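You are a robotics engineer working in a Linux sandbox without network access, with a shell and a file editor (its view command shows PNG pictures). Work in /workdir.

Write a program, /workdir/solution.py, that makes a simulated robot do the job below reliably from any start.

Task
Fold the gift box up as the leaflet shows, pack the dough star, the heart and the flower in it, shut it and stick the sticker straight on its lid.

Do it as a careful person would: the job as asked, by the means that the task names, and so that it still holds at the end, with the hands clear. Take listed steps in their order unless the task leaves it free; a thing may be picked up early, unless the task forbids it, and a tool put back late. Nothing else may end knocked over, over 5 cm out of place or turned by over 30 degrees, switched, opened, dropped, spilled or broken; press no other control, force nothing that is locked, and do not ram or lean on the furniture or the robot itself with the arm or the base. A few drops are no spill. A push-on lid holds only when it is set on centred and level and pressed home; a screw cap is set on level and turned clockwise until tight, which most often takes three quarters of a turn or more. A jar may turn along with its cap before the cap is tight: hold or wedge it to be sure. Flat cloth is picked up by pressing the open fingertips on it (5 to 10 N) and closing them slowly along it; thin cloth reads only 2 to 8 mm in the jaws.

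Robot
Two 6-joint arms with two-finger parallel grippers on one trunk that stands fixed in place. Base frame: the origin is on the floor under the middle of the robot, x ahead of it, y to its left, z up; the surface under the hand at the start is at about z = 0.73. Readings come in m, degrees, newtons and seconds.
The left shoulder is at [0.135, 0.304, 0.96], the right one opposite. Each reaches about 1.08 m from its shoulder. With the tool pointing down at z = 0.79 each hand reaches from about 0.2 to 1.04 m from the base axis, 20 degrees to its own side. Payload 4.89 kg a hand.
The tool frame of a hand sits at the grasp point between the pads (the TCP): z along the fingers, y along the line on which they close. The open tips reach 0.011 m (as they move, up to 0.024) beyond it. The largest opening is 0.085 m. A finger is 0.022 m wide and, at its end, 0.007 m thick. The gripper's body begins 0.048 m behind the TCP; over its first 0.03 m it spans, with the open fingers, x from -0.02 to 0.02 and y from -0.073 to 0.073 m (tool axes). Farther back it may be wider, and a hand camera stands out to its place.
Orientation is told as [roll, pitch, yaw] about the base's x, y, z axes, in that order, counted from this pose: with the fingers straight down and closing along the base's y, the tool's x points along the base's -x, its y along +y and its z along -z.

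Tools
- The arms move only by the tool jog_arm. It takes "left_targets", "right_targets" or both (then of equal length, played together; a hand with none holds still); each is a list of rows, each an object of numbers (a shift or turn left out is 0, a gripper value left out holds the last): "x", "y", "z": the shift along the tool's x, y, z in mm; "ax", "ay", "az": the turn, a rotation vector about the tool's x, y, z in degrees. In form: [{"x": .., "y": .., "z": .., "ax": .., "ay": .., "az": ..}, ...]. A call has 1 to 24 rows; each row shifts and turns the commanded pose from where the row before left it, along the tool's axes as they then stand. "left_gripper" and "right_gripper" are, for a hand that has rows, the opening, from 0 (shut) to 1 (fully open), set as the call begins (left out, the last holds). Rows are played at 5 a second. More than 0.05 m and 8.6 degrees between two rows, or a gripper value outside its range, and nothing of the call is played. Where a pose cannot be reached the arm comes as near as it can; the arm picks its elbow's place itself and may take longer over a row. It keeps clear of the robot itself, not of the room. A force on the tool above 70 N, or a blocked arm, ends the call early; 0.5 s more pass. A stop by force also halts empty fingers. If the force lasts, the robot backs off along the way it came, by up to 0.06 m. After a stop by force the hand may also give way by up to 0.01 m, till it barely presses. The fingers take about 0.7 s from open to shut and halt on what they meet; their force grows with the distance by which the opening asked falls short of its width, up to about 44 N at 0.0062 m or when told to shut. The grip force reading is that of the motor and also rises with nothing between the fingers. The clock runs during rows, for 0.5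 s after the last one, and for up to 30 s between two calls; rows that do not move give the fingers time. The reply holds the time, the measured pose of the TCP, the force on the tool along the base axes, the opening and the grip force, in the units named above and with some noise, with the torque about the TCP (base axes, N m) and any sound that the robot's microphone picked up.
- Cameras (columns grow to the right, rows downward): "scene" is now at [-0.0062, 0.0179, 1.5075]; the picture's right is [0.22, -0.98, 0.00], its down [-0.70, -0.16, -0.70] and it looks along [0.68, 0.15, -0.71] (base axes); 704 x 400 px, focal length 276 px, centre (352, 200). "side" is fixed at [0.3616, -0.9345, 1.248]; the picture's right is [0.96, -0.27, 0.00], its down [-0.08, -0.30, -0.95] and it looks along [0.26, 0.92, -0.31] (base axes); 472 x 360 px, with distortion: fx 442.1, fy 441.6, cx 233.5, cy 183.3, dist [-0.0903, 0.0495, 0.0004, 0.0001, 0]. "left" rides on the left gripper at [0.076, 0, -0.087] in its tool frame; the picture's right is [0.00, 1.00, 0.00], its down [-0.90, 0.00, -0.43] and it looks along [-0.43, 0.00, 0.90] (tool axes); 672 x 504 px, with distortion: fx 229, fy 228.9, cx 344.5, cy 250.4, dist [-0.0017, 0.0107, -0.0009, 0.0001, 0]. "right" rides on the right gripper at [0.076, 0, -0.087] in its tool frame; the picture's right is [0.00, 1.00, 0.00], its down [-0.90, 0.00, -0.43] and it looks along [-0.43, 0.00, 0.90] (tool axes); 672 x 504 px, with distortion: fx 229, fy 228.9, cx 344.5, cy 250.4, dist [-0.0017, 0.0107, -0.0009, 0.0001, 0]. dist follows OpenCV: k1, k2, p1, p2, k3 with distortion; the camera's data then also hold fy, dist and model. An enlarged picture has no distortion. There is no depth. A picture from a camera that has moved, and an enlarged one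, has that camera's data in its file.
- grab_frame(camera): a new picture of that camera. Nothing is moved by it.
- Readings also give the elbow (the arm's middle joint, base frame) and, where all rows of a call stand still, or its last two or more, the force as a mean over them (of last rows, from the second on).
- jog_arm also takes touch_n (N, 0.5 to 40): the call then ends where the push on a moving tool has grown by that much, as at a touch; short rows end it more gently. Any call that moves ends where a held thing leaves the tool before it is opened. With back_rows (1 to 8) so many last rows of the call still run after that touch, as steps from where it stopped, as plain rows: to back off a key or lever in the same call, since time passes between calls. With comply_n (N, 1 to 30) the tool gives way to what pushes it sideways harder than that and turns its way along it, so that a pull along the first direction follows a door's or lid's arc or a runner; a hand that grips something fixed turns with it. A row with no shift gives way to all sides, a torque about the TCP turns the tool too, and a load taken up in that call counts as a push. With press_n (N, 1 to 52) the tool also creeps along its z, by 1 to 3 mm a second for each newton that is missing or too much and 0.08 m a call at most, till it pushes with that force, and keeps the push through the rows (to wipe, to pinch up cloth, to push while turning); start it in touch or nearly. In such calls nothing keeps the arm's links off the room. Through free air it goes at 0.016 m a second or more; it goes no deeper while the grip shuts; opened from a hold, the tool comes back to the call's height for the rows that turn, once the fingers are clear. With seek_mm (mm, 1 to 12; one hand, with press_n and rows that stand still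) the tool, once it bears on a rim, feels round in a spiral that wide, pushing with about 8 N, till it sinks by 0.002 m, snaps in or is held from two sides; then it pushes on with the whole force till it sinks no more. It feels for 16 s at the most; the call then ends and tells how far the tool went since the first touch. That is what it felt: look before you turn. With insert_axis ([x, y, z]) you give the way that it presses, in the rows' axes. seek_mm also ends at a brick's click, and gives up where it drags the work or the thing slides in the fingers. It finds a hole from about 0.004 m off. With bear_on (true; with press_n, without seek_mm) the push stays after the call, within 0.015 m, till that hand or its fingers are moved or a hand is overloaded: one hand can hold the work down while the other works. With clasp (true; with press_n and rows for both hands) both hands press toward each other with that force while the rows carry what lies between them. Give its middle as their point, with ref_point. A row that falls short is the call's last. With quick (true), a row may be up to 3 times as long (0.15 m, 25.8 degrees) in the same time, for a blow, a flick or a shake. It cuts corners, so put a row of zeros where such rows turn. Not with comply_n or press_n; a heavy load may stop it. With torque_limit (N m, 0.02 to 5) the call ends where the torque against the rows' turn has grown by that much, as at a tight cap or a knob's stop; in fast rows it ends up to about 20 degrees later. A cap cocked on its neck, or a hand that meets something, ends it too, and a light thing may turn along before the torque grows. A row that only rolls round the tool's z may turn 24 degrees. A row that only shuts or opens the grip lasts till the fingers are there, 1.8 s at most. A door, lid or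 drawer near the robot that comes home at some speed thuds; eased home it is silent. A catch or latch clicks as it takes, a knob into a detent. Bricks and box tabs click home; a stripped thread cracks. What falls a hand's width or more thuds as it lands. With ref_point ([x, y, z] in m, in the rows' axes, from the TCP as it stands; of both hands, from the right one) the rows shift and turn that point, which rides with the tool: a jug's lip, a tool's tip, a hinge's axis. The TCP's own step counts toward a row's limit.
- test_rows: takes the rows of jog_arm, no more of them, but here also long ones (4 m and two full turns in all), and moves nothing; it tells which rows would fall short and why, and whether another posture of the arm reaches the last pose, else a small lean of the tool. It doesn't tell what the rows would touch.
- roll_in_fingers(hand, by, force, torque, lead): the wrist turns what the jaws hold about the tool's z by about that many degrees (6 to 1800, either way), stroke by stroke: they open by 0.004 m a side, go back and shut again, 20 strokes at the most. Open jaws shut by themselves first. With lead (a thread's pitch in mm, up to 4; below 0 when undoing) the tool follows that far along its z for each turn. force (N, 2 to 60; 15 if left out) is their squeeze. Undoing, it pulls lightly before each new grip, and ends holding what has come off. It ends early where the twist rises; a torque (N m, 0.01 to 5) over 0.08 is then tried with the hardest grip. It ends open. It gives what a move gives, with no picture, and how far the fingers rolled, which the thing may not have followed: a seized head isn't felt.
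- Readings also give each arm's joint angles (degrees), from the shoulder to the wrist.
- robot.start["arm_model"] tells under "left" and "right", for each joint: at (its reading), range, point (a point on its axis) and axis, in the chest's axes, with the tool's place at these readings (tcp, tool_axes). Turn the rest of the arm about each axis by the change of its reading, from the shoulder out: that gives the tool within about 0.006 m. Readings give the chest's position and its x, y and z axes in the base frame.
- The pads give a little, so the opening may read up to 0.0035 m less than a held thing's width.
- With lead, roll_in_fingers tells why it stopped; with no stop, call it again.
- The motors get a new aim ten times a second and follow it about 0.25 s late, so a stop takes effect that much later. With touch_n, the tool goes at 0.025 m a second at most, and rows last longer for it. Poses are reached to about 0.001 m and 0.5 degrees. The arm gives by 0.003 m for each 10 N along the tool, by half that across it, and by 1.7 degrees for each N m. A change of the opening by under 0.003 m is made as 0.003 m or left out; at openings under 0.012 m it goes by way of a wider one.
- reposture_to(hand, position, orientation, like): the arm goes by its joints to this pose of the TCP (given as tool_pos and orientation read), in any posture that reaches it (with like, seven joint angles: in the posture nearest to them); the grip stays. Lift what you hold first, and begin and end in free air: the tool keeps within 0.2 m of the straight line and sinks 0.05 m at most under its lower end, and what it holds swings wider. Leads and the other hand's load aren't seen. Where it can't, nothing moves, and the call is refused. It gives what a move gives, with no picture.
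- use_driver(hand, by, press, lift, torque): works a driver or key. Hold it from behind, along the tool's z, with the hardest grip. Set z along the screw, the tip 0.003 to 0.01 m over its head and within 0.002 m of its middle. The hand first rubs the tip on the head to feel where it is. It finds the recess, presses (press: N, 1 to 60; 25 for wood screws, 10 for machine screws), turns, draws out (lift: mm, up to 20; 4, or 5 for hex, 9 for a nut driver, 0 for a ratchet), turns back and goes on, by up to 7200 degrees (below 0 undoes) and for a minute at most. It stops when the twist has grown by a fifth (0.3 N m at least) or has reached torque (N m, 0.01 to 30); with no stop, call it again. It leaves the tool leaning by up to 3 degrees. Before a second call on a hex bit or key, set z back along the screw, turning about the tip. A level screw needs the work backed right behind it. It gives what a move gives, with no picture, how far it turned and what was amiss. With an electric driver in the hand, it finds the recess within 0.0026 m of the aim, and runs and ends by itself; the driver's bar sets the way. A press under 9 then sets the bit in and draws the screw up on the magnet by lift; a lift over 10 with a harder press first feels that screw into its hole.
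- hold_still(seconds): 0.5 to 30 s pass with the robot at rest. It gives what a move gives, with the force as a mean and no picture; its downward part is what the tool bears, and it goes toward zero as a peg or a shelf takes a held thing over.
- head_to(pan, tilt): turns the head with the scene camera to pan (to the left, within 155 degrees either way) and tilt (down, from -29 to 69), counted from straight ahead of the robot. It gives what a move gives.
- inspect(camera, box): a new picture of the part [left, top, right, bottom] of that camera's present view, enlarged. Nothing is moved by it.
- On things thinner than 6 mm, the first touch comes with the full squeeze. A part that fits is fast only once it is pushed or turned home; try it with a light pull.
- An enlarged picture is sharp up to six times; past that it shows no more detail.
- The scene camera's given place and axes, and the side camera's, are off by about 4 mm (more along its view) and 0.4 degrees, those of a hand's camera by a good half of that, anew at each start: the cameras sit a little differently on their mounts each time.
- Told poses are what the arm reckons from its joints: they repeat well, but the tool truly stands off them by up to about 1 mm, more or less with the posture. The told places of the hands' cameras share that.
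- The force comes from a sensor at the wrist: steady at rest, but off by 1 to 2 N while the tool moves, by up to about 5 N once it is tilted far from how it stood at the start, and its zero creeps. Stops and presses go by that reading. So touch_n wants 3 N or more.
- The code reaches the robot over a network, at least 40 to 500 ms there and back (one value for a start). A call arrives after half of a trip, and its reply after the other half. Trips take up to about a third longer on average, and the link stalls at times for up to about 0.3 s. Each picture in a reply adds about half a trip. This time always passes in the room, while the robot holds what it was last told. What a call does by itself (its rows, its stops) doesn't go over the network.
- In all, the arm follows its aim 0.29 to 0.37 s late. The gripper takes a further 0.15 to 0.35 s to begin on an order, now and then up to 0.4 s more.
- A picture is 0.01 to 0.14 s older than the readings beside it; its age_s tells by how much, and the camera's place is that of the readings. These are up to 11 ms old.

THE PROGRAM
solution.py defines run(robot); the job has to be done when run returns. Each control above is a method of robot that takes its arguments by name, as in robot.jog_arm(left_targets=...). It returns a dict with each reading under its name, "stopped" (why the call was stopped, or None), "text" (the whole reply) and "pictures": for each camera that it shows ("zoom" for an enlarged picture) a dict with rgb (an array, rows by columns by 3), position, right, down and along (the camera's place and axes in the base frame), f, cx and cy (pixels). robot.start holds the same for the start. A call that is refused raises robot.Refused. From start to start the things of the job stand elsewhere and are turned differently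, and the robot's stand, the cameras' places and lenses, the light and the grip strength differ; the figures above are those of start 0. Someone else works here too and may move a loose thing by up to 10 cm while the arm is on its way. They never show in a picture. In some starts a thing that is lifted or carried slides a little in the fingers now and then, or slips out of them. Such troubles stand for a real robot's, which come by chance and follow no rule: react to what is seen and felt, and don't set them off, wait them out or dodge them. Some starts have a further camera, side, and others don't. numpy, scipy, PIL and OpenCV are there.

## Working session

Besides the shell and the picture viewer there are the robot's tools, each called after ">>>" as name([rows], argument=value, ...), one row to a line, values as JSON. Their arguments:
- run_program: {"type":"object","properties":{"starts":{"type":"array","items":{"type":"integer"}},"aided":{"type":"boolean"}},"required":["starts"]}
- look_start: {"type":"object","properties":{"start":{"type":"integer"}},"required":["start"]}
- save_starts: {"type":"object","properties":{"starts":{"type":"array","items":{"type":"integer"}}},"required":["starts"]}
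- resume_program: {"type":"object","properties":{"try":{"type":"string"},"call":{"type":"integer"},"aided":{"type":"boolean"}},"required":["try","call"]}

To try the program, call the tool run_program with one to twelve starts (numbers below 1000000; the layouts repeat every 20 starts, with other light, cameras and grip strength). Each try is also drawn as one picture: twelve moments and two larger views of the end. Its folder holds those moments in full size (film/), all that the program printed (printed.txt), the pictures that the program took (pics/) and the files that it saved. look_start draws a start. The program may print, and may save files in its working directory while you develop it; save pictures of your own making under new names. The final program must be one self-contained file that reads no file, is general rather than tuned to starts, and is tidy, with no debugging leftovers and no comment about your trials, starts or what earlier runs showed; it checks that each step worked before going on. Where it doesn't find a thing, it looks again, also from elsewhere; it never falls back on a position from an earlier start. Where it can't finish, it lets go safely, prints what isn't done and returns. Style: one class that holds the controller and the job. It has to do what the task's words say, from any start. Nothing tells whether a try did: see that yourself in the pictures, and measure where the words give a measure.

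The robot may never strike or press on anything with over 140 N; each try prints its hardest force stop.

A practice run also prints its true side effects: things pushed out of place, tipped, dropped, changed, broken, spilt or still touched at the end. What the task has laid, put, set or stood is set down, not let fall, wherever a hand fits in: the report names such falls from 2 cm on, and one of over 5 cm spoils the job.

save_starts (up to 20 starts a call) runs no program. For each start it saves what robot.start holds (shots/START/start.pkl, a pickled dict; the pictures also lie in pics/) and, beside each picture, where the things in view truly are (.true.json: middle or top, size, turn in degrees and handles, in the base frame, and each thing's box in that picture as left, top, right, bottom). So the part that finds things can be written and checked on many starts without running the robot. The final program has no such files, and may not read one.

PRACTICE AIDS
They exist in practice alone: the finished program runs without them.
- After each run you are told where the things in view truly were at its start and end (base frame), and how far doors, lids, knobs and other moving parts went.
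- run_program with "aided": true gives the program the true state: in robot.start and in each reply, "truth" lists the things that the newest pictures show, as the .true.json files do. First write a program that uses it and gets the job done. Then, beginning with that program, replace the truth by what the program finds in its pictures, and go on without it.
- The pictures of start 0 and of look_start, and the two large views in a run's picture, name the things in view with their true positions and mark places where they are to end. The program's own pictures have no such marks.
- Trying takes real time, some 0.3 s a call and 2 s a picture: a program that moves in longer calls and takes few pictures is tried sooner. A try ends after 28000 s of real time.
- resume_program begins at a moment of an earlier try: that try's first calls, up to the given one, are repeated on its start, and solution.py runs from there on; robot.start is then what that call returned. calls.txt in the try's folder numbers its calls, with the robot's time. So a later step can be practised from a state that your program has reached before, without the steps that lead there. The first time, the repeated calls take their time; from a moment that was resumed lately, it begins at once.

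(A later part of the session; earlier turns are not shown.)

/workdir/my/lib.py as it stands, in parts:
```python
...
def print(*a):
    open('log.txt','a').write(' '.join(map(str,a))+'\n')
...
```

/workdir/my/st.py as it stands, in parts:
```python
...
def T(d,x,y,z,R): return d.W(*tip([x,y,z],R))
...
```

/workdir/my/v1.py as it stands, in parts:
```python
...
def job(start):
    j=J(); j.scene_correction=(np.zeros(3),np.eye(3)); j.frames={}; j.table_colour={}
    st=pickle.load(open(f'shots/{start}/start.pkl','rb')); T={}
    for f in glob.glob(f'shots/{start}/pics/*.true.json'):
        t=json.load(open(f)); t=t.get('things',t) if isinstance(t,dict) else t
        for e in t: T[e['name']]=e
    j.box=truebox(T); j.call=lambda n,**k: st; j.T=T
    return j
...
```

```bash
cd /workdir && cat my/lib.py && cat my/st.py
```

```text
import numpy as np, cv2, pickle
from scipy.spatial.transform import Rotation as Rot
R0=np.diag([-1.,1,-1])
np.set_printoptions(precision=1,suppress=True,linewidth=200)
def rot(ax,deg):
    v={'x':[1,0,0],'y':[0,1,0],'z':[0,0,1]}[ax] if isinstance(ax,str) else ax
    v=np.array(v,float); return Rot.from_rotvec(v/np.linalg.norm(v)*np.radians(deg)).as_matrix()
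def V(*a): return np.array(a,float)
def print(*a):
    open('log.txt','a').write(' '.join(map(str,a))+'\n')
def f1(v): return '('+','.join(f'{x:.1f}' for x in v)+')'
class Dev:
    """all lengths in mm"""
    keys=('',)
    def __init__(s,robot):
        s.robot=robot; s.r=robot.start; s.cmd={}; s.T={}; s.cams={}; s.n=0; s.calls=-1
        s.note(s.r)
        for h in ('left','right'): s.cmd[h]=s.pose(h)
    def note(s,r):
        s.calls+=1
        if 'left_tool_pos' in r: s.r=r
        t=r.get('truth')
        if t:
            if isinstance(t,dict): t=t.get('things',t)
            s.fresh=set()
            for e in t: s.T[e['name']]=e; s.fresh.add(e['name'])
        return r
    def pose(s,h):
        return V(*s.r[h+'_tool_pos'])*1000, Rot.from_euler('xyz',s.r[h+'_orientation'],degrees=True).as_matrix()@R0
    def force(s,h): return V(*s.r[h+'_ft_force'])
    def boxframe(s,b=None):
        b=b or s.T['gift box']; s.Bp=V(*b['centre'])*1000; s.Bp[2]=730; s.BR=rot('z',b['yaw'])
    def W(s,p,R): return s.Bp+s.BR@V(*p), s.BR@R
    def inbox(s,h): return s.BR.T@(s.pose(h)[0]-s.Bp)
    def move(s,left=None,right=None,gl=None,gr=None,step=45,turn=8,wait=0,**kw):
        paths={h:([p] if isinstance(p,tuple) else p) for h,p in (('left',left),('right',right)) if p is not None}
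        K=max(len(p) for p in paths.values())
        rows={h:[] for h in paths}; cur={h:s.cmd[h] for h in paths}
        for k in range(K):
            n=1; seg={}
            for h,pa in paths.items():
                p2,R2=pa[min(k,len(pa)-1)]; p,R=cur[h]
                rv=Rot.from_matrix(R.T@R2).as_rotvec(); seg[h]=(p2-p,rv,R)
                n=max(n,int(np.ceil(np.linalg.norm(p2-p)/step-1e-6)),int(np.ceil(np.degrees(np.linalg.norm(rv))/turn-1e-6)))
                cur[h]=(p2,R2)
            for h,(d,rv,R) in seg.items():
                for i in range(n):
                    t=R.T@d/n; a=np.degrees(rv)/n
                    rows[h].append(dict(zip(('x','y','z','ax','ay','az'),map(float,[*t,*a]))))
                    R=R@Rot.from_rotvec(rv/n).as_matrix()
        for h in rows: rows[h]+=[dict(x=0.)]*wait
        N=len(next(iter(rows.values())))
        for i in range(0,N,24):
            a={h+'_targets':rows[h][i:i+24] for h in rows}
            if i==0:
                if gl is not None: a['left_gripper']=gl
                if gr is not None: a['right_gripper']=gr
            r=s.note(s.robot.jog_arm(**a,**kw))
            if r['stopped']:
                print('  STOP',r['stopped'][:70].replace('stopped in ','').replace('the force on the tool changed by as much','touch')[:60])
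                for h in paths: s.cmd[h]=s.pose(h)
                return r
        for h in paths: s.cmd[h]=cur[h] if 'short' not in r['text'] else s.pose(h)
        for l in r['text'].split('\n'):
            if ':' not in l or 'sound' in l or 'click' in l or 'short' in l or 'heard' in l: print('  TXT',l)
        return r
    def sync(s,h): s.cmd[h]=s.pose(h)
    def hold(s,t=0.5): return s.note(s.robot.hold_still(seconds=t))
    def angles(s):
        ab=lambda n:''.join(w[0] if w not in('lid','top','tuck','wing') else w[0].upper() for w in n.split()[2:])
        return ' '.join(f"{ab(n)}={e['now']:.0f}" for n,e in sorted(s.T.items()) if 'now' in e and n in s.fresh and n.startswith('gift') and abs(e['now'])>2.5 and any(k in n for k in s.keys))
    def log(s,tag='',hs=('left','right')):
        b=s.T.get('gift box')
        o=f"{tag} #{s.calls}"
        for h in hs: o+=f" {h[0].upper()}{f1(s.BR.T@(s.pose(h)[0]+s.pose(h)[1][:,2]*TIP-s.Bp))} F{f1(s.BR.T@s.force(h))}"+(f" o{s.r[h+'_opening']*1000:.1f}" if s.r[h+'_opening']>0.0003 else '')
        if b: o+=f" box{f1(s.BR.T@(V(*b['centre'])*1000-s.Bp))} y{b['yaw']:.0f} t{b['tilt']} "+s.angles()
        print(o)
    def project(s,pic,P):
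        d=(np.array(P,float)/1000-pic['position']); z=d@pic['along']
        return V(pic['cx']+pic['f']*(d@pic['right'])/z, pic['cy']+pic['f']*(d@pic['down'])/z)
    def zoom(s,cam,P,half=100,tag=''):
        pic=s.cams.get(cam) or s.cams.setdefault(cam,s.note(s.robot.grab_frame(camera=cam))['pictures'][cam])
        u=s.project(pic,P); d=np.linalg.norm(np.array(P)/1000-pic['position']); w=pic['f']*half/1000/d
        H,Wd=pic['rgb'].shape[:2]; h=w*H/Wd
        r=s.note(s.robot.inspect(camera=cam,box=[int(u[0]-w),int(u[1]-h),int(u[0]+w),int(u[1]+h)]))
        s.save(r['pictures']['zoom'],tag); return r['pictures']['zoom']
    def grab(s,cam,tag=''):
        r=s.note(s.robot.grab_frame(camera=cam)); s.save(r['pictures'][cam],tag); return r['pictures'][cam]
    def save(s,pic,tag):
        s.n+=1; pickle.dump((pic,dict(s.T),{k:v for k,v in s.r.items() if k!='pictures'}),open(f'p{s.n:03d}_{tag}.pkl','wb'))
def tool(z,y):
    z=V(*z); z/=np.linalg.norm(z); y=V(*y); y=y-z*(y@z); y/=np.linalg.norm(y)
    return np.column_stack([np.cross(y,z),y,z])
TIP=24.0
def tip(p,R):
    return V(*p)-R[:,2]*TIP,R
def bear(d,h,n=25,rows=8):
    p,R=d.cmd[h]
    r=d.note(d.robot.jog_arm(**{h+'_targets':[dict(x=0.)]*rows},press_n=n,bear_on=True,insert_axis=[float(v) for v in R.T@V(0,0,-1)]))
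    print('  bear',r['stopped'],[l for l in r['text'].split('\n') if not l.startswith(('left','right','t:','chest','head'))])
    d.sync(h)
def cs(a): return np.cos(np.radians(a)),np.sin(np.radians(a))
DOWN=V(0,0,-1)
def truebox(d):
    """box frame from truth"""
    b=d.T['gift box']; d.boxframe(b)
def lean(dirv,deg,y):
    """tool whose hand leans by deg toward dirv (box frame)"""
    c,s=cs(deg); v=V(*dirv,0); v/=np.linalg.norm(v)
    return tool(-(c*V(0,0,1)+s*v),y)
SG=dict(left=-1,right=1); OTHER=dict(left='right',right='left')
def G(h,g): return {'g'+h[0]:g}
def slab(h,deg): return lean((SG[h],0),deg,[0,-SG[h],0])
def blade(d2,deg): return lean(d2,deg,[-1,0,0])
def about(pose,c,Q):
    c=V(*c); return c+Q@(pose[0]-c),Q@pose[1]
def fbox(d,h): return d.BR.T@d.force(h)
def rise(d,h,dz):
    d.sync(h); p,R=d.cmd[h]; d.move(**{h:(p+V(0,0,dz),R)},wait=1); d.sync(h)
def T(d,x,y,z,R): return d.W(*tip([x,y,z],R))
def st_drag(d,tx,ty):
    P=lambda h,z:T(d,SG[h]*150,0,z,blade((SG[h],0),10))
    d.move(left=[P('left',150),P('left',20)],right=[P('right',150),P('right',20)],gl=0,gr=0)
    d.move(left=P('left',0),right=P('right',0),step=7,wait=1); d.log('press')
    d.boxframe(dict(centre=[tx/1000,ty/1000,0],yaw=-90))
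    d.move(left=P('left',0),right=P('right',0),step=12,turn=4); d.log('drag')
    d.move(left=P('left',60),right=P('right',60)); d.log('up')
    truebox(d)
def leans(sx,sy,y):
    """hand leaning sx degrees toward +x and sy toward +y"""
    return tool(-V(np.tan(np.radians(sx)),np.tan(np.radians(sy)),1),y)
def st_break(d):
    RL=slab('left',30); X=25
    P=lambda y,z,t:T(d,X,y,z,leans(15,-t,[-1,0,0]))
    RH=leans(-22,15,[0,1,0])
    d.move(left=[T(d,-15,78,60,RH),T(d,-15,78,30,RH),T(d,-15,78,10,RH)],right=[P(-150,80,40),P(-140,-5,40),P(-114,-20,40)])
    bear(d,'left',30); d.log('hold')
    def at(a):
        c,s=cs(a); t=max(15,40-a*0.5); ct,st=cs(t)
        e=V(56.5-168*c,168*s)                     # the card's edge
        e=e+13*V(st,-ct)+11*V(-ct,-st)
        return P(e[0],e[1],t)
    d.move(right=[at(a) for a in (0,5,10,17,25)],step=15); d.log('25')
    d.move(right=[at(a) for a in (35,45,55,64)]); d.log('64')
    d.move(right=[at(a) for a in (50,40,30,20)]+[P(-150,40,30)]); d.log('rel')
    rise(d,'left',30)
    d.move(left=[T(d,-22,60,110,RL),T(d,-22,15,60,RL)]); d.log('over')
    d.move(left=[T(d,-22,18,35,RL),T(d,-22,15,20,RL),T(d,-22,15,10,RL)],step=10)
    bear(d,'left',30); d.log('hold')
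def st_front(d):
    truebox(d)
    X=24; y0=-56.5
    P=lambda y,z,t:T(d,X,y,z,leans(25,-t,[-1,0,0]))
    d.move(right=[P(-140,-10,35),P(-116,-20,35)]); d.log('under')
    d.move(right=[P(-107,-8,35),P(-102,5,35),P(-98,20,30)],step=8); d.log('lift')
    def at(a):
        c,s=cs(a)
        if a<=90: return P(y0-(55*c+1.5*s)-11,max(1,55*s-11),0)
        return P(y0-(45*c+1.5*s)-11,1.5+45*s-1.5*c+3,0)
    d.move(right=[P(-92,28,20),P(-86,34,10),at(85)]); d.log('85')
    truebox(d)
    d.move(right=[at(a) for a in np.linspace(90,144,8)],wait=2); d.log('142')
    d.hold(5)
    d.move(right=[at(a) for a in np.linspace(130,70,5)]+[P(-100,120,0)]); d.log('rel')
def st_back(d,top=150,secs=8):
    rise(d,'left',30); truebox(d)
    RH=slab('left',30)
    def at(a,x=54,r=183,t=45):
        c,s=cs(a); off=11*s+(36*c if c>0 else -7*cs(t)[1]*c)+1.5
        return T(d,x,56.5+r*c+off*s,1.5+r*s-off*c,blade((1,0),t))
    RR=blade((1,0),45)
    d.move(left=[T(d,-130,-15,40,RH),T(d,-130,-15,40,RH),T(d,-130,-15,12,RH)],gl=0.4,
           right=[T(d,150,0,160,RR),T(d,160,240,130,RR),T(d,110,240,45,RR)])
    bear(d,'left',22); d.log('hold')
    d.move(right=[at(17,90),at(17)]); d.log('under',['right'])
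    d.move(right=[at(a) for a in range(30,121,10)]); d.log('b120',['right'])
    def low(a,r=40):
        c,s=cs(a); return T(d,5,56.5+r*c+1.5*s+11,1.5+r*s-1.5*c,blade((1,0),0))
    d.move(right=[at(122,45,140,35),at(125,30,100,22),at(128,15,65,10),low(132)],step=25); d.log('b132',['right'])
    for k in range(8):
        a=140 if k==0 else top
        p,R=low(a); F=max(0,fbox(d,'right')[2])
        d.move(right=(p-V(0,0,0.3*F),R),wait=2); d.log(f'b{a}',['right'])
        if k and d.pose('right')[0][2]<p[2]+0.7: break
    d.zoom('scene',d.Bp+V(0,0,30),250,'back'); d.hold(secs); d.log('held',['right'])
    d.move(right=[low(a) for a in (140,130)]+[at(125,15,65,10),at(120,15,100,10),at(110,15,150,10),at(100,15,190,10),at(85,15,190,10),at(70,15,190,10),at(70,15,250,10)]); d.log('rel',[])
def pinch(d,h,x=30):
    sg=SG[h]; R=slab(h,25); truebox(d)
    pin=tip([sg*x,-57.5,17],R)
    up=lambda k:(pin[0]-R[:,2]*k,R)
    d.move(**{h:[d.W(*up(110)),d.W(*up(65))]},**G(h,0.55))
    d.move(**{h:d.W(*pin)}); d.move(**{h:d.W(*pin)},**G(h,0),wait=5); d.log('pinch')
def unpinch(d,h):
    p,R=d.cmd[h]
    d.move(**{h:(p,R)},**G(h,0.4),wait=4); d.move(**{h:(p-R[:,2]*90,R)})
def st_ears(d,h):
    sg=SG[h]; truebox(d)
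    for sy in (-1,1):
        def at(f,r=33):
            c,s=cs(f); k=np.clip((f-30)/100,0,1)
            R=leans(sg*(45-15*k),-sy*(18*k),[-1,0,0])
            off=1.5+11*abs(c)+9*abs(s)
            return T(d,sg*(85+r*c+off*s),sy*(57-r*s+off*c),15,R)
        def up(f,k):
            p,R=at(f); return p-R[:,2]*k,R
        f0=-20 if sy<0 else -35
        d.move(**{h:[up(f0,130),up(f0,40),at(f0)]+[at(f) for f in (-10,10,30,50,70,90,110,130,145,160,170)]},**G(h,0),wait=10); d.log('170',[h])
        d.move(**{h:[at(f) for f in (150,130,110,90,70)]+[up(70,130)]}); d.log('rel',[h])
def st_roll(d,h,deg=50):
    """pinching hand h rolls the box on to the opposite side flap"""
    sg=-SG[h]; truebox(d)
    p,R=d.cmd[h]; q=(d.BR.T@(p-d.Bp)+V(0,0,4),d.BR.T@R)
    at=lambda a:d.W(*about(q,[sg*88,0,4],rot('y',sg*a)))
    d.move(**{h:[at(a) for a in np.linspace(0,deg,7)]},wait=1); d.log('rolled',[h])
    d.move(**{h:[at(a) for a in np.linspace(deg,0,7)]+[(p,R)]},wait=1); d.log('back',[h])
def st_side(d,h):
    sg=SG[h]; truebox(d)
    P=lambda u,z,t:T(d,sg*u,0,z,blade((sg,0),t))
    def at(a):
        c,s=cs(a); t=max(0,40-(a-12)*0.5); ct,st=cs(t)
        e=V(88+115.5*c,1.5+115.5*s)+24*V(-st,-ct)+14*V(ct,-st)
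        return P(e[0],max(e[1],7),t)
    d.move(**{h:[P(240,100,35),P(225,10,35),at(12)]},**G(h,0)); d.log('under',[h])
    d.move(**{h:[at(a) for a in (20,30,40,50,60,70,80)]}); d.log('80',[h])
    g=48
    def A(u,z): return P(u+7+g/2,z-2.5,0)      # outer back corner of the inner finger
    d.move(**{h:[P(145,86,0)]}); d.log('back',[h])
    d.move(**{h:[A(120,86)]},**G(h,g/85),wait=3); d.log('open',[h])
    d.move(**{h:[A(108,90),A(95,93)]}); d.log('90',[h])
    def roll(b):
        c,s=cs(b); r=37+b/15; return A(88-r*s+1.5*c,56.5+r*c+1.5*s)
    for b in (30,60,90):
        d.move(**{h:[roll(b-15),roll(b)]}); d.log(f'b{b}',[h])
    for z in (45,32,20):
        d.move(**{h:A(43,z)},step=8); d.log(f'z{z}',[h])
    for g,u in ((33,77),(22,81),(0,84.5)):
        d.move(**{h:P(u,20,0)}); d.move(**{h:P(u,20,0)},**G(h,(g+2)/85 if g else 0),wait=4); d.log(f'g{g}',[h])
    n=0
    for k in (14,20,24,28):
        r=d.move(**{h:P(u,20-k,0)},wait=2); d.log(f'down{k}',[h]); n+=r['text'].count('click')
        if n>=2 or d.force(h)[2]>48: break
    d.move(**{h:P(u,14,0)})
    d.move(**{h:P(u,14,0)},**G(h,0.4),wait=4); d.log('open',[h])
    d.move(**{h:[P(u,100,0),P(200,160,10)]}); d.log('away',[h])
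    d.zoom('scene',d.Bp+V(0,0,30),200,'side')
FV=np.array([[a*11,b*7,0] for a in(-1,1) for b in(-1,1)]+[[a*11,b*12.5,-6] for a in(-1,1) for b in(-1,1)],float)
def touch(d,p,n,R,gap=1.5):
    """closed fingertip bearing on the plane through p with outward normal n"""
    n=V(*n); off=np.max(-(FV@R.T)@n)
    return T(d,*(V(*p)+n*(gap+off)),R)
def back(pose,k): return pose[0]-pose[1][:,2]*k,pose[1]
YH=57.5; ZH=56.5
def st_tuck(d):
    R=slab('right',55); pin=T(d,53,YH,ZH+72,R)
    d.move(right=[back(pin,130),back(pin,90)],gr=0.5); d.move(right=pin); d.move(right=pin,gr=0,wait=5); d.log('lidpinch')
    unpinch(d,'left')
    def at(t,r=36):
        c,s=cs(t); return touch(d,[15,YH-r*s,ZH+109.5+r*c],[0,c,s],leans(-25,15-t*0.15,[-1,0,0]))
    up=lambda p,k:(p[0]+V(0,0,k),p[1])
    d.move(left=[T(d,-60,-50,250,at(0)[1]@np.eye(3) if 0 else leans(-25,15,[-1,0,0])),up(at(-20),50),at(-20)],gl=0); d.log('behind')
    d.move(left=[at(t) for t in (0,15,30)]); d.log('t30')
    d.move(left=[at(t) for t in (50,70,90)]); d.log('t90')
    d.move(left=[at(t) for t in (110,130)],wait=2); d.log('t130')
    d.move(left=[at(t) for t in (110,90,70,50)]+[up(at(50),50)]); d.log('rel')
    d.zoom('scene',d.Bp+V(0,0,100),250,'tuck')
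def st_wing(d,h,top=172):
    sg=SG[h]
    def at(f,r=34):
        c,s=cs(f); R=leans(sg*np.interp(f,[0,100,170],[35,35,22]),np.interp(f,[0,60,110,170],[15,5,-15,-42]),[-1,0,0])
        return touch(d,[sg*(77.5+r*c),YH-r*s,ZH+36],[sg*s,c,0],R)
    d.move(**{h:[T(d,sg*190,-20,200,leans(sg*35,15,[-1,0,0])),back(at(-25),110),at(-25)]},**G(h,0)); d.log('behind',[h])
    d.move(**{h:[at(f) for f in (0,15,30)]}); d.log('w30',[h])
    d.move(**{h:[at(f) for f in (50,70,90)]}); d.log('w90',[h])
    d.move(**{h:[at(f) for f in (110,130,150,160,top)]},wait=10); d.log('wtop',[h])
    d.zoom('scene',d.Bp+V(0,0,100),250,'wing')
    d.move(**{h:[at(f) for f in (150,130,110,90,70)]+[back(at(70),100)]}); d.log('rel',[h])
def st_shut(d):
    RH=leans(-25,-15,[-1,0,0])
    d.move(left=[T(d,-45,-60,110,RH),T(d,-45,-60,64,RH)],gl=0,wait=2); bear(d,'left',22); d.log('hold')
    w=28; X=30
    def at(a,t=116,tau=None):
        tau=a*0.5 if tau is None else tau
        c,s=cs(a); cf,sf=cs(a+t); ct,st=cs(tau)
        H=V(YH-109.5*s,ZH+109.5*c); U=H+1.5*V(c,s); D=H+1.5*V(cf,sf)
        al,be=np.linalg.solve(np.column_stack([V(s,-c),V(sf,-cf)]),w*V(ct,st)-(U-D))
        m=U+al*V(s,-c)-w/2*V(ct,st)
        R=rot('x',tau)@slab('right',10)
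        return T(d,X,m[0],m[1],R)
    sh=lambda p,y,z:(p[0]+d.BR@V(0,y,z),p[1])
    d.move(right=[sh(at(0),4,100),sh(at(0),4,50)],gr=w/85); d.log('over')
    d.move(right=[sh(at(0),4,25),at(0)],step=10); d.log('straddle')
    for a in (20,40,55,62,68,72):
        d.move(right=[at(a-10),at(a)] if a<45 else at(a),step=10); d.log(f'a{a}')
    d.zoom('scene',d.Bp+V(0,0,50),200,'shut')
    d.sync('left'); d.move(left=[T(d,-45,-66,68,RH),T(d,-70,-110,90,RH),T(d,-200,-110,200,RH)]); d.log('off')
    p=at(72)
    for y,z in ((-10,0),(-18,0),(-18,-10),(-18,-20),(-18,-27),(-18,-32)):
        d.move(right=sh(p,y,z),step=6,wait=2); d.log(f'{y},{z}',['right'])
        if d.force('right')[2]>10: break
    d.zoom('scene',d.Bp+V(0,0,50),200,'shut')
    d.move(right=[sh(p,y-3,0)],step=6); d.log('up',['right'])
    d.move(right=[sh(p,-30,60),T(d,200,-100,220,p[1]@np.eye(3) if 0 else slab('right',20))]); d.log('rel',[])
    d.hold(20); d.log('later',[])
    d.zoom('scene',d.Bp+V(0,0,50),200,'shut')
def st_home(d,h='left'):
    R=blade((SG[h],0),10)
    d.move(**{h:[T(d,0,-30,120,R),T(d,0,-30,75,R)]},**G(h,0))
    d.move(**{h:T(d,0,-30,50,R)},step=5,wait=2); d.log('home',[h])
    d.move(**{h:[T(d,0,-30,75,R),T(d,SG[h]*120,-30,170,R)]}); d.log('up',[h])
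def sticker(d):
    e=d.T['sticker']; return ' '.join(f'{k}={v}' for k,v in e.items() if k not in('name','box'))
def st_peel(d):
    e=d.T['sticker']; print(sticker(d)); Sp=V(*e['centre'])*1000; SR=rot('z',e['yaw'])
    R=rot('x',50)@slab('right',0)
    P=lambda y,z:(Sp+SR@tip([0,y,z],R)[0],SR@R)
    d.move(right=[P(-70,100),P(-50,0)],gr=0.42); d.move(right=P(-9,0),step=15,wait=1); d.log('at',['right'])
    d.zoom('side',Sp,70,'at')
    d.move(right=P(-9,0),gr=0,wait=6); d.log('shut',['right']); print(sticker(d))
    d.zoom('side',Sp,70,'shut')
    for y,z in ((-9,8),(-12,20),(-15,35),(-20,60)):
        d.move(right=P(y,z),step=5,wait=1); d.log(f'z{z}',['right']); print(sticker(d))
        if z in(20,60): d.zoom('side',Sp+V(0,0,z/2),70,'peel')
    d.grab('right','held'); d.zoom('scene',Sp+V(0,0,50),100,'held')
def stk(d):
    e=d.T['sticker']; return f"   S{f1(d.BR.T@(V(*e['centre'])*1000-d.Bp))} yaw {e['yaw']} tilt {e['tilt']} z {e['foot_top_z']} {'sticker' in d.fresh}"
def st_stick(d):
    X=18; ZL=57; R=rot('x',50)@slab('right',0)
    P=lambda y,z:T(d,X,y,ZL+z,R)
    RL=leans(-25,10,[-1,0,0]); Q=lambda x,y,z,R=RL:touch(d,[x,y,ZL+z],[0,0,1],R,0)
    d.move(right=[P(-3,80),P(-3,30)],left=[Q(-80,30,100),Q(-60,20,50)],wait=1,gl=0); d.log('above'); print(stk(d))
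    for y,z in ((-3,22),(-6,16),(-8.5,10),(-9.5,7)):
        d.move(right=P(y,z),step=3,wait=1); d.log(f'z{z}',['right']); print(stk(d))
    d.zoom('side',d.Bp+V(0,0,60),90,'laid')
    d.move(left=[Q(X,12,30),Q(X,12,6)]); d.move(left=Q(X,12,-3),step=3,wait=2); d.log('pin'); print(stk(d))
    d.move(right=P(-9.5,10),gr=0.1,wait=4); d.log('open'); print(stk(d))
    d.zoom('side',d.Bp+V(0,0,60),90,'open')
    for y in (-16,-24,-40):
        d.move(right=P(y,10),step=3,wait=1); d.log(f'y{y}'); print(stk(d))
    d.zoom('side',d.Bp+V(0,0,60),90,'out')
    d.move(right=[P(-70,40),T(d,220,-100,200,R)],left=[Q(X,12,20),Q(-150,12,100)]); d.log('away'); print(stk(d))
    d.zoom('side',d.Bp+V(0,0,60),90,'away'); d.zoom('scene',d.Bp+V(0,0,60),120,'away')
def pc(d):
    return '   '+' '.join(f"{n[-4:]}{f1(d.BR.T@(V(*d.T[n]['centre'])*1000-d.Bp))}y{d.T[n]['yaw']:.0f}t{d.T[n]['tilt']}" for n in('dough star','heart','flower') if n in d.fresh)
def st_pack(d,name,dyaw,w,x,y,tilt):
    e=d.T[name]; Pp=V(*e['centre'])*1000; Pp[2]=730; PR=rot('z',dyaw)
    R=blade((0,-1),tilt); ct,st=cs(tilt)
    zt=2+11*st+2.5     # tip centre height; its low corner clears the table
    def G_(z,back=0): 
        p=V(0,-2,z)+V(0,0,0); return p-R[:,2]*(TIP-2.5+back),R
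    P=lambda z,b=0:(Pp+PR@G_(z,b)[0],PR@R)
    d.move(left=[P(160)],gl=(w+22)/85,wait=2); d.grab('left',name[-4:])
    d.move(left=[P(40),P(zt)],wait=1); d.move(left=P(zt),gl=0,wait=6); d.log('grip',['left']); print(pc(d),d.r['left_gripper_force'])
    w=d.r['left_opening']*1000
    Q=lambda z,b=0,x=x,y=y:d.W(V(x,y,0)+G_(z,b)[0],R)
    d.move(left=[P(110),Q(100,0,-130,-30),Q(95,0,x,-20),Q(zt+3+25)]); d.log('over',['left']); print(pc(d))
    d.move(left=Q(zt+3.5),step=8,wait=1); d.log('down',['left']); print(pc(d))
    d.move(left=Q(zt+3.5),gl=(w+9)/85,wait=4); d.log('open',['left']); print(pc(d))
    d.move(left=[Q(zt+25),Q(zt+25,90)]); d.log('up',['left']); print(pc(d))
def st_shove(d):
    R=blade((0,-1),22)
    d.move(left=[back(T(d,28,20,40,R),90)],gl=0); d.move(left=[T(d,28,20,40,R),T(d,28,20,11,R)])
    d.move(left=T(d,-11,20,11,R),step=8,wait=1); d.log('shove',['left']); print(pc(d))
    d.move(left=[T(d,-5,20,13,R),back(T(d,-5,20,25,R),100)])
```

```bash
cd /workdir && cat my/t2.py my/kin.py my/show.py my/b my/l my/e3.py; ls runs | tail -3; ls shots/3 shots/3/pics; cat shots/3/pics/*scene*.true.json | head -c 3000
```

```text
import pickle,json,glob,numpy as np,cv2
tiles=[]
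for s in range(20):
    st=pickle.load(open(f'shots/{s}/start.pkl','rb')); pic=st['pictures']['scene']
    X,Y=np.meshgrid(np.arange(1100,300,-4.),np.arange(620,-620,-4.),indexing='ij')
    P=np.stack([X,Y,0*X+730],-1)/1000-pic['position']; z=P@pic['along']
    u=pic['cx']+pic['f']*(P@pic['right'])/z; v=pic['cy']+pic['f']*(P@pic['down'])/z
    im=cv2.remap(pic['rgb'][:,:,::-1].copy(),u.astype('f4'),v.astype('f4'),1)
    cv2.putText(im,str(s),(3,195),0,0.6,(0,255,255),2); tiles.append(im)
    if s<20: print(s,np.round(pic['position'],3),round(pic['f']),pic['rgb'].shape,pic.get('dist'),st.get('head pan, tilt'),np.round(st['left_tool_pos'],2),np.round(st['right_tool_pos'],2),round(st['pictures']['left']['f']),st['pictures']['left']['rgb'].shape[:2])
cv2.imwrite('my/a.png',np.vstack([np.hstack(tiles[i:i+4]) for i in range(0,20,4)]))
import pickle,numpy as np
from scipy.spatial.transform import Rotation as Rot
from scipy.optimize import least_squares
M=pickle.load(open('/workdir/shots/3/start.pkl','rb'))['arm_model']
J=[0,1,3,4,5,6]
def fk(h,q):
    m=M[h]; R=np.eye(3); t=np.zeros(3); pts=[]
    for j,a in zip(J,q):
        p=np.array(m['point'][j])*1000; pts.append(R@p+t+[0,0,960])
        Q=Rot.from_rotvec(np.array(m['axis'][j])*np.radians(a-m['at'][j])).as_matrix()
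        t=R@(p-Q@p)+t; R=R@Q
    return R@(np.array(m['tcp'])*1000)+t+[0,0,960], R@np.array(m['tool_axes']).T, np.array(pts)
def ik(h,p,R,q0=None):
    m=M[h]; lo,hi=np.array(m['range'])[J].T
    if q0 is None:
        q0=np.array(m['at'])[J].copy()
        e=Rot.from_matrix(np.array(m['tool_axes'])@R).as_euler('zyx',degrees=True)[0]
        q0[5]=np.clip(q0[5]+(e if h=='right' else -e),-170,170)
    def f(q):
        a,B,_=fk(h,q); return np.r_[a-p,Rot.from_matrix(B.T@R).as_rotvec()*200]
    r=least_squares(f,np.clip(q0,lo+.1,hi-.1),bounds=(lo,hi))
    return r.x,np.linalg.norm(r.fun)
if __name__=='__main__':
    exec(open('my/lib.py').read().replace('def print','def print_')); exec(open('my/st.py').read())
    BR=rot('z',-90)
    for X in (646,):
      for Y in (-40,0,60,120):
        for h,sg in (('right',1),('left',-1)):
            o=[]
            for t in (0,20,35,45):
                p,R=tip([35*sg,290,1],lean((sg,0),t,[-1,0,0]))
                q,e=ik(h,V(X,Y,730)+BR@p,BR@R); o.append(f'{t}: e{e:.0f} el{q[2]:.0f}')
            print(X,Y,h,o)
import pickle,glob,numpy as np,cv2,sys,os
# show.py run pattern cols scale
run=sorted(glob.glob('runs/*'))[-1] if sys.argv[1]=='l' else glob.glob(f'runs/{int(sys.argv[1]):03d}_*')[0]
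pat=sys.argv[2] if len(sys.argv)>2 else '*'
cols=int(sys.argv[3]) if len(sys.argv)>3 else 3
W=int(sys.argv[4]) if len(sys.argv)>4 else 420
fs=sorted(glob.glob(f'{run}/p[0-9]*.pkl'))
if ':' in pat:
    a,b=pat.split(':'); fs=fs[int(a or 0):int(b or 999)]
elif pat!='*': fs=[f for f in fs if any(p in os.path.basename(f) for p in pat.split(','))]
ims=[]
for f in fs:
    im=pickle.load(open(f,'rb'))[0]['rgb'][:,:,::-1]
    im=np.clip(255*(im/255.)**0.8,0,255).astype('u1')
    k=min(W/im.shape[1],W*0.76/im.shape[0]); im=cv2.resize(im,None,fx=k,fy=k,interpolation=cv2.INTER_AREA if k<1 else cv2.INTER_CUBIC)
    o=np.zeros((int(W*0.76)+1,W+1,3),'u1'); o[:im.shape[0],:im.shape[1]]=im
    cv2.putText(o,os.path.basename(f)[1:-4],(3,14),0,0.5,(0,255,255),1); ims.append(o)
while len(ims)%cols: ims.append(ims[0]*0)
cv2.imwrite('my/a.png',np.vstack([np.hstack(ims[i:i+cols]) for i in range(0,len(ims),cols)]))
print(run,len(fs))
#!/bin/bash
cd /workdir; cat my/lib.py my/st.py my/e3.py > solution.py
#!/bin/bash
cat $(ls -d /workdir/runs/* | tail -1)/log.txt
def run(robot):
    d=Dev(robot); truebox(d); d.keys=('box lid',)
    for name,dyaw,w in (('dough star',-47-90+72,48),('heart',-90,50),('flower',-80,47)):
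        e=d.T[name]; Pp=V(*e['centre'])*1000; Pp[2]=730; PR=rot('z',dyaw)
        R=blade((0,-1),20)
        P=lambda z:(Pp+PR@(V(0,-2,z)-R[:,2]*21.5),PR@R)
        d.move(left=[P(100)],gl=(w+18)/85,wait=2); d.zoom('left',Pp,60,name[-4:]); d.cams={}
        d.move(left=[P(40),P(10)],wait=1)
        for g in (w+3,w+1.5,w,w-1,w-2,w-3):
            d.move(left=P(10),gl=(g+5)/85,wait=3); d.move(left=P(10),gl=g/85,wait=5)
            o=(d.r['left_opening']*1000,d.r['left_gripper_force'])
            d.move(left=P(25),wait=1); e=d.T[name]; print(name,g,o,d.r['left_gripper_force'],e['centre'],e['size'],e['yaw'],e['tilt'],d.r['left_mean force'] if 'left_mean force' in d.r else '')
            d.move(left=P(10),wait=1)
        d.move(left=P(10),gl=(w+15)/85,wait=3); d.move(left=P(100)); print(d.T[name])
037_start3
038_start3
039_start3
shots/3:
pics
start.pkl

shots/3/pics:
000_left.json
000_left.png
000_left.true.json
000_right.json
000_right.png
000_right.true.json
000_scene.json
000_scene.png
000_scene.true.json
000_side.json
000_side.png
000_side.true.json
{"time_s": 0.0, "things": [{"name": "gift box", "centre": [0.649, 0.024, 0.731], "size": [0.176, 0.113, 0.003], "yaw": -80.0, "tilt": 0, "foot_top_z": [0.73, 0.733], "box": [331, 206, 381, 234]}, {"name": "dough star", "centre": [0.665, 0.351, 0.739], "size": [0.054, 0.051, 0.018], "yaw": -47.0, "tilt": 0, "foot_top_z": [0.73, 0.748], "box": [262, 206, 277, 219]}, {"name": "gift box inside", "top": [0.653, 0.024, 0.733], "size": [0.132, 0.086], "yaw": -80.0}, {"name": "heart", "centre": [0.76, 0.276, 0.739], "size": [0.05, 0.041, 0.018], "yaw": -90.0, "tilt": 0, "foot_top_z": [0.73, 0.748], "box": [288, 190, 301, 200]}, {"name": "flower", "centre": [0.918, 0.359, 0.739], "size": [0.052, 0.047, 0.018], "yaw": -170.0, "tilt":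 0, "foot_top_z": [0.73, 0.748], "box": [277, 165, 289, 175]}, {"name": "sticker", "centre": [0.847, -0.273, 0.805], "size": [0.084, 0.046, 0.0], "yaw": -109.0, "tilt": 0, "foot_top_z": [0.805, 0.806], "box": [423, 168, 442, 179]}, {"name": "gift box right front ear", "centre": [0.585, -0.098, 0.731], "handles": [[0.593, -0.117, 0.731]], "moves": "turns", "axis": [-0.99, -0.17, 0.0], "pivot": [0.579, -0.074, 0.731], "now": -0.0, "shut_open": [90.0, 0.0], "box": [381, 228, 397, 241]}, {"name": "gift box front wall", "centre": [0.566, 0.01, 0.731], "moves": "turns", "axis": [-0.17, 0.99, 0.0], "pivot": [0.593, 0.014, 0.731], "now": 0.0, "shut_open": [90.0, 0.0], "box": [334, 229, 383, 246]}, {"name": "gift box right outer wall", "centre": [0.668, -0.091, 0.731], "moves": "turns", "axis": [-0.99, -0.17, 0.0], "pivot": [0.663, -0.063, 0.731], "now": -0.0, "shut_open": [90.0, 0.0], "box": [376, 205, 396, 229]}, {"name": "gift box right wall top", "centre": [0.673, -0.121, 0.731], "moves": "turns", "axis": [-0.99, -0.17, 0.0], "pivot": [0.673, -0.117, 0.731], "now": 0.0, "shut_open": [90.0, 0.0], "box": [390, 205, 398, 227]}, {"name": "gift box right inner wall", "centre": [0.678, -0.151, 0.731], "handles": [[0.681, -0.17, 0.731]], "moves": "turns", "axis": [-0.99, -0.17, 0.0], "pivot": [0.674, -0.124, 0.731], "now": 0.0, "shut_open": [90.0, 0.0], "box": [391, 205, 411, 227]}, {"name": "leg piece", "centre": [0.629, 0.499, 0.735], "size": [0.048, 0.058, 0.01], "yaw": 25.0, "tilt": 0, "foot_top_z": [0.73, 0.74], "box": [220, 211, 236, 224]}, {"name": "gift box right back ear", "centre": [0.748, -0.071, 0.731], "handles": [[0.748, -0.091, 0.731]], "moves": "turns", "axis": [-0.99, -0.17, 0.0], "pivot": [0.746, -0.046, 0.731], "now": 0.0, "shut_open": [90.0, 0.0], "box": [373, 196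, 387, 206]}, {"name": "dough bead", "centre": [0.71, 0.485, 0.748], "size": [0.044, 0.044, 0.036], "yaw": 90.0, "tilt": 0, "foot_top_z": [0.73, 0.766], "box": [232, 195, 245, 206]}, {"name": "gift box left front ear", "centre": [0.549, 0.118, 0.731], "handles": [[0.549, 0.138, 0.731]], "moves": "turns", "axis": [0.99, 0.17, 0.0], "pivot": [0.551, 0.093, 0.731], "now": -0.0, "shut_open": [90.0, 0.0], "box": [319, 234, 335, 246]}, {"name": "gift box back wall", 
```

```bash
cd /workdir && python3 - <<'E'
import sys; sys.path.insert(0,'my')
exec(open('my/v1.py').read().split("if __name__")[0])
for s in range(20):
    j=job(s); T=j.T; st=j.call('x')
    f=lambda n:(('(%d,%d,%d)'%(T[n]['centre'][0]*1000,T[n]['centre'][1]*1000,T[n].get('yaw',0))) if n in T else '-')
    print(s,'box',f('gift box'),'stk',f('sticker'),'*',f('dough star'),'h',f('heart'),'f',f('flower'),'side' in st['pictures'], [n+f(n) for n in T if not n.startswith('gift') and n not in('sticker','dough star','heart','flower')])
E
```

```text
0 box (629,135,-76) stk (746,-132,-103) * (602,493,108) h (852,459,79) f (610,393,-91) True ['leg piece(629,599,25)', 'dough bead(620,790,90)']
1 box (571,-43,-105) stk (703,-315,-117) * (540,266,-55) h (850,325,-35) f (636,213,-166) True ['sticker feeder(757,-342,-117)', 'dough bead(580,550,90)', 'leg piece(579,449,25)', 'tail knob(760,435,-90)']
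2 box (819,128,118) stk (822,-215,-61) * (622,478,-169) h (855,464,146) f (675,385,-168) True ['leg piece(679,599,25)', 'dough bead(680,700,90)', 'black round brick(667,-337,-92)']
3 box (649,24,-80) stk (847,-273,-109) * (665,351,-47) h (760,276,-90) f (918,359,-170) True ['leg piece(629,499,25)', 'dough bead(710,485,90)']
4 box (559,153,-125) stk (662,-300,-98) * (643,407,-177) h (771,218,-115) f (498,378,-39) True ['dough bead(520,690,90)', 'leg piece(529,499,25)', 'tail knob(710,485,-90)']
5 box (457,64,-92) stk (618,-226,-92) * (463,375,-78) h (582,286,91) f (731,275,-64) True ['sticker feeder(678,-227,-92)', 'tail knob(660,485,-90)', 'dough bead(560,485,90)', 'leg piece(479,499,25)']
6 box (647,108,-88) stk (783,-228,-83) * (707,415,-74) h (941,302,13) f (788,349,74) True ['leg piece(679,549,25)']
7 box (681,41,-98) stk (702,-306,-99) * (819,344,-135) h (912,335,67) f (868,193,107) True ['leg piece(679,499,25)', 'dough bead(760,485,90)']
8 box (660,138,-84) stk (718,-195,-127) * (779,422,88) h (886,406,38) f (688,409,-17) True ['leg piece(629,549,25)']
9 box (541,111,-95) stk (706,-189,-124) * (575,398,99) h (864,377,-70) f (674,341,119) True ['dough bead(580,650,90)', 'leg piece(579,549,25)', 'tail knob(760,535,-90)']
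10 box (664,54,-107) stk (738,-282,-83) * (834,434,124) h (780,271,62) f (920,309,-65) True ['dough bead(760,535,90)', 'leg piece(679,549,25)']
11 box (529,6,-147) stk (535,-294,-125) * (695,384,-159) h (437,209,-143) f (577,302,152) True ['dough bead(480,600,90)', 'tail knob(660,485,-90)', 'leg piece(479,499,25)']
12 box (632,-92,54) stk (622,-387,-59) * (821,260,106) h (667,266,-159) f (598,192,103) True ['sticker feeder(673,-356,-59)', 'dough bead(660,435,90)', 'black round brick(567,-487,-92)', 'leg piece(579,449,25)']
13 box (565,-99,-106) stk (635,-337,-91) * (662,181,-171) h (550,272,-91) f (553,192,-111) True ['tail knob(710,385,-90)', 'dough bead(530,500,90)', 'leg piece(529,399,25)', 'sticker feeder(695,-339,-91)']
14 box (688,-15,-92) stk (717,-300,-119) * (801,213,176) h (675,267,140) f (889,312,153) True ['sticker feeder(770,-329,-119)', 'leg piece(679,449,25)', 'dough bead(760,435,90)', 'black round brick(667,-486,-92)', 'yellow two-by-two brick(805,-496,94)']
15 box (546,-73,-102) stk (715,-419,-56) * (506,218,126) h (676,302,-121) f (743,191,114) True ['dough bead(610,385,90)']
16 box (548,106,-82) stk (706,-134,-77) * (717,358,-128) h (627,384,-128) f (820,382,48) True ['leg piece(579,549,25)']
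17 box (585,70,-99) stk (600,-253,-117) * (654,348,0) h (786,366,-122) f (787,215,-129) True ['sticker feeder(653,-280,-117)', 'dough bead(580,600,90)', 'leg piece(579,499,25)', 'tail knob(760,485,-90)']
18 box (564,-20,-100) stk (550,-313,-83) * (755,278,-167) h (556,330,-95) f (606,251,112) True ['sticker feeder(610,-306,-83)', 'dough bead(610,435,90)']
19 box (538,127,-77) stk (629,-215,-57) * (777,362,173) h (810,448,-100) f (568,417,-94) True ['sticker feeder(680,-183,-57)', 'leg piece(529,549,25)', 'dough bead(530,650,90)']
```

```bash
cd /workdir && python3 my/t2.py >/dev/null
```

```text
(no output)
```

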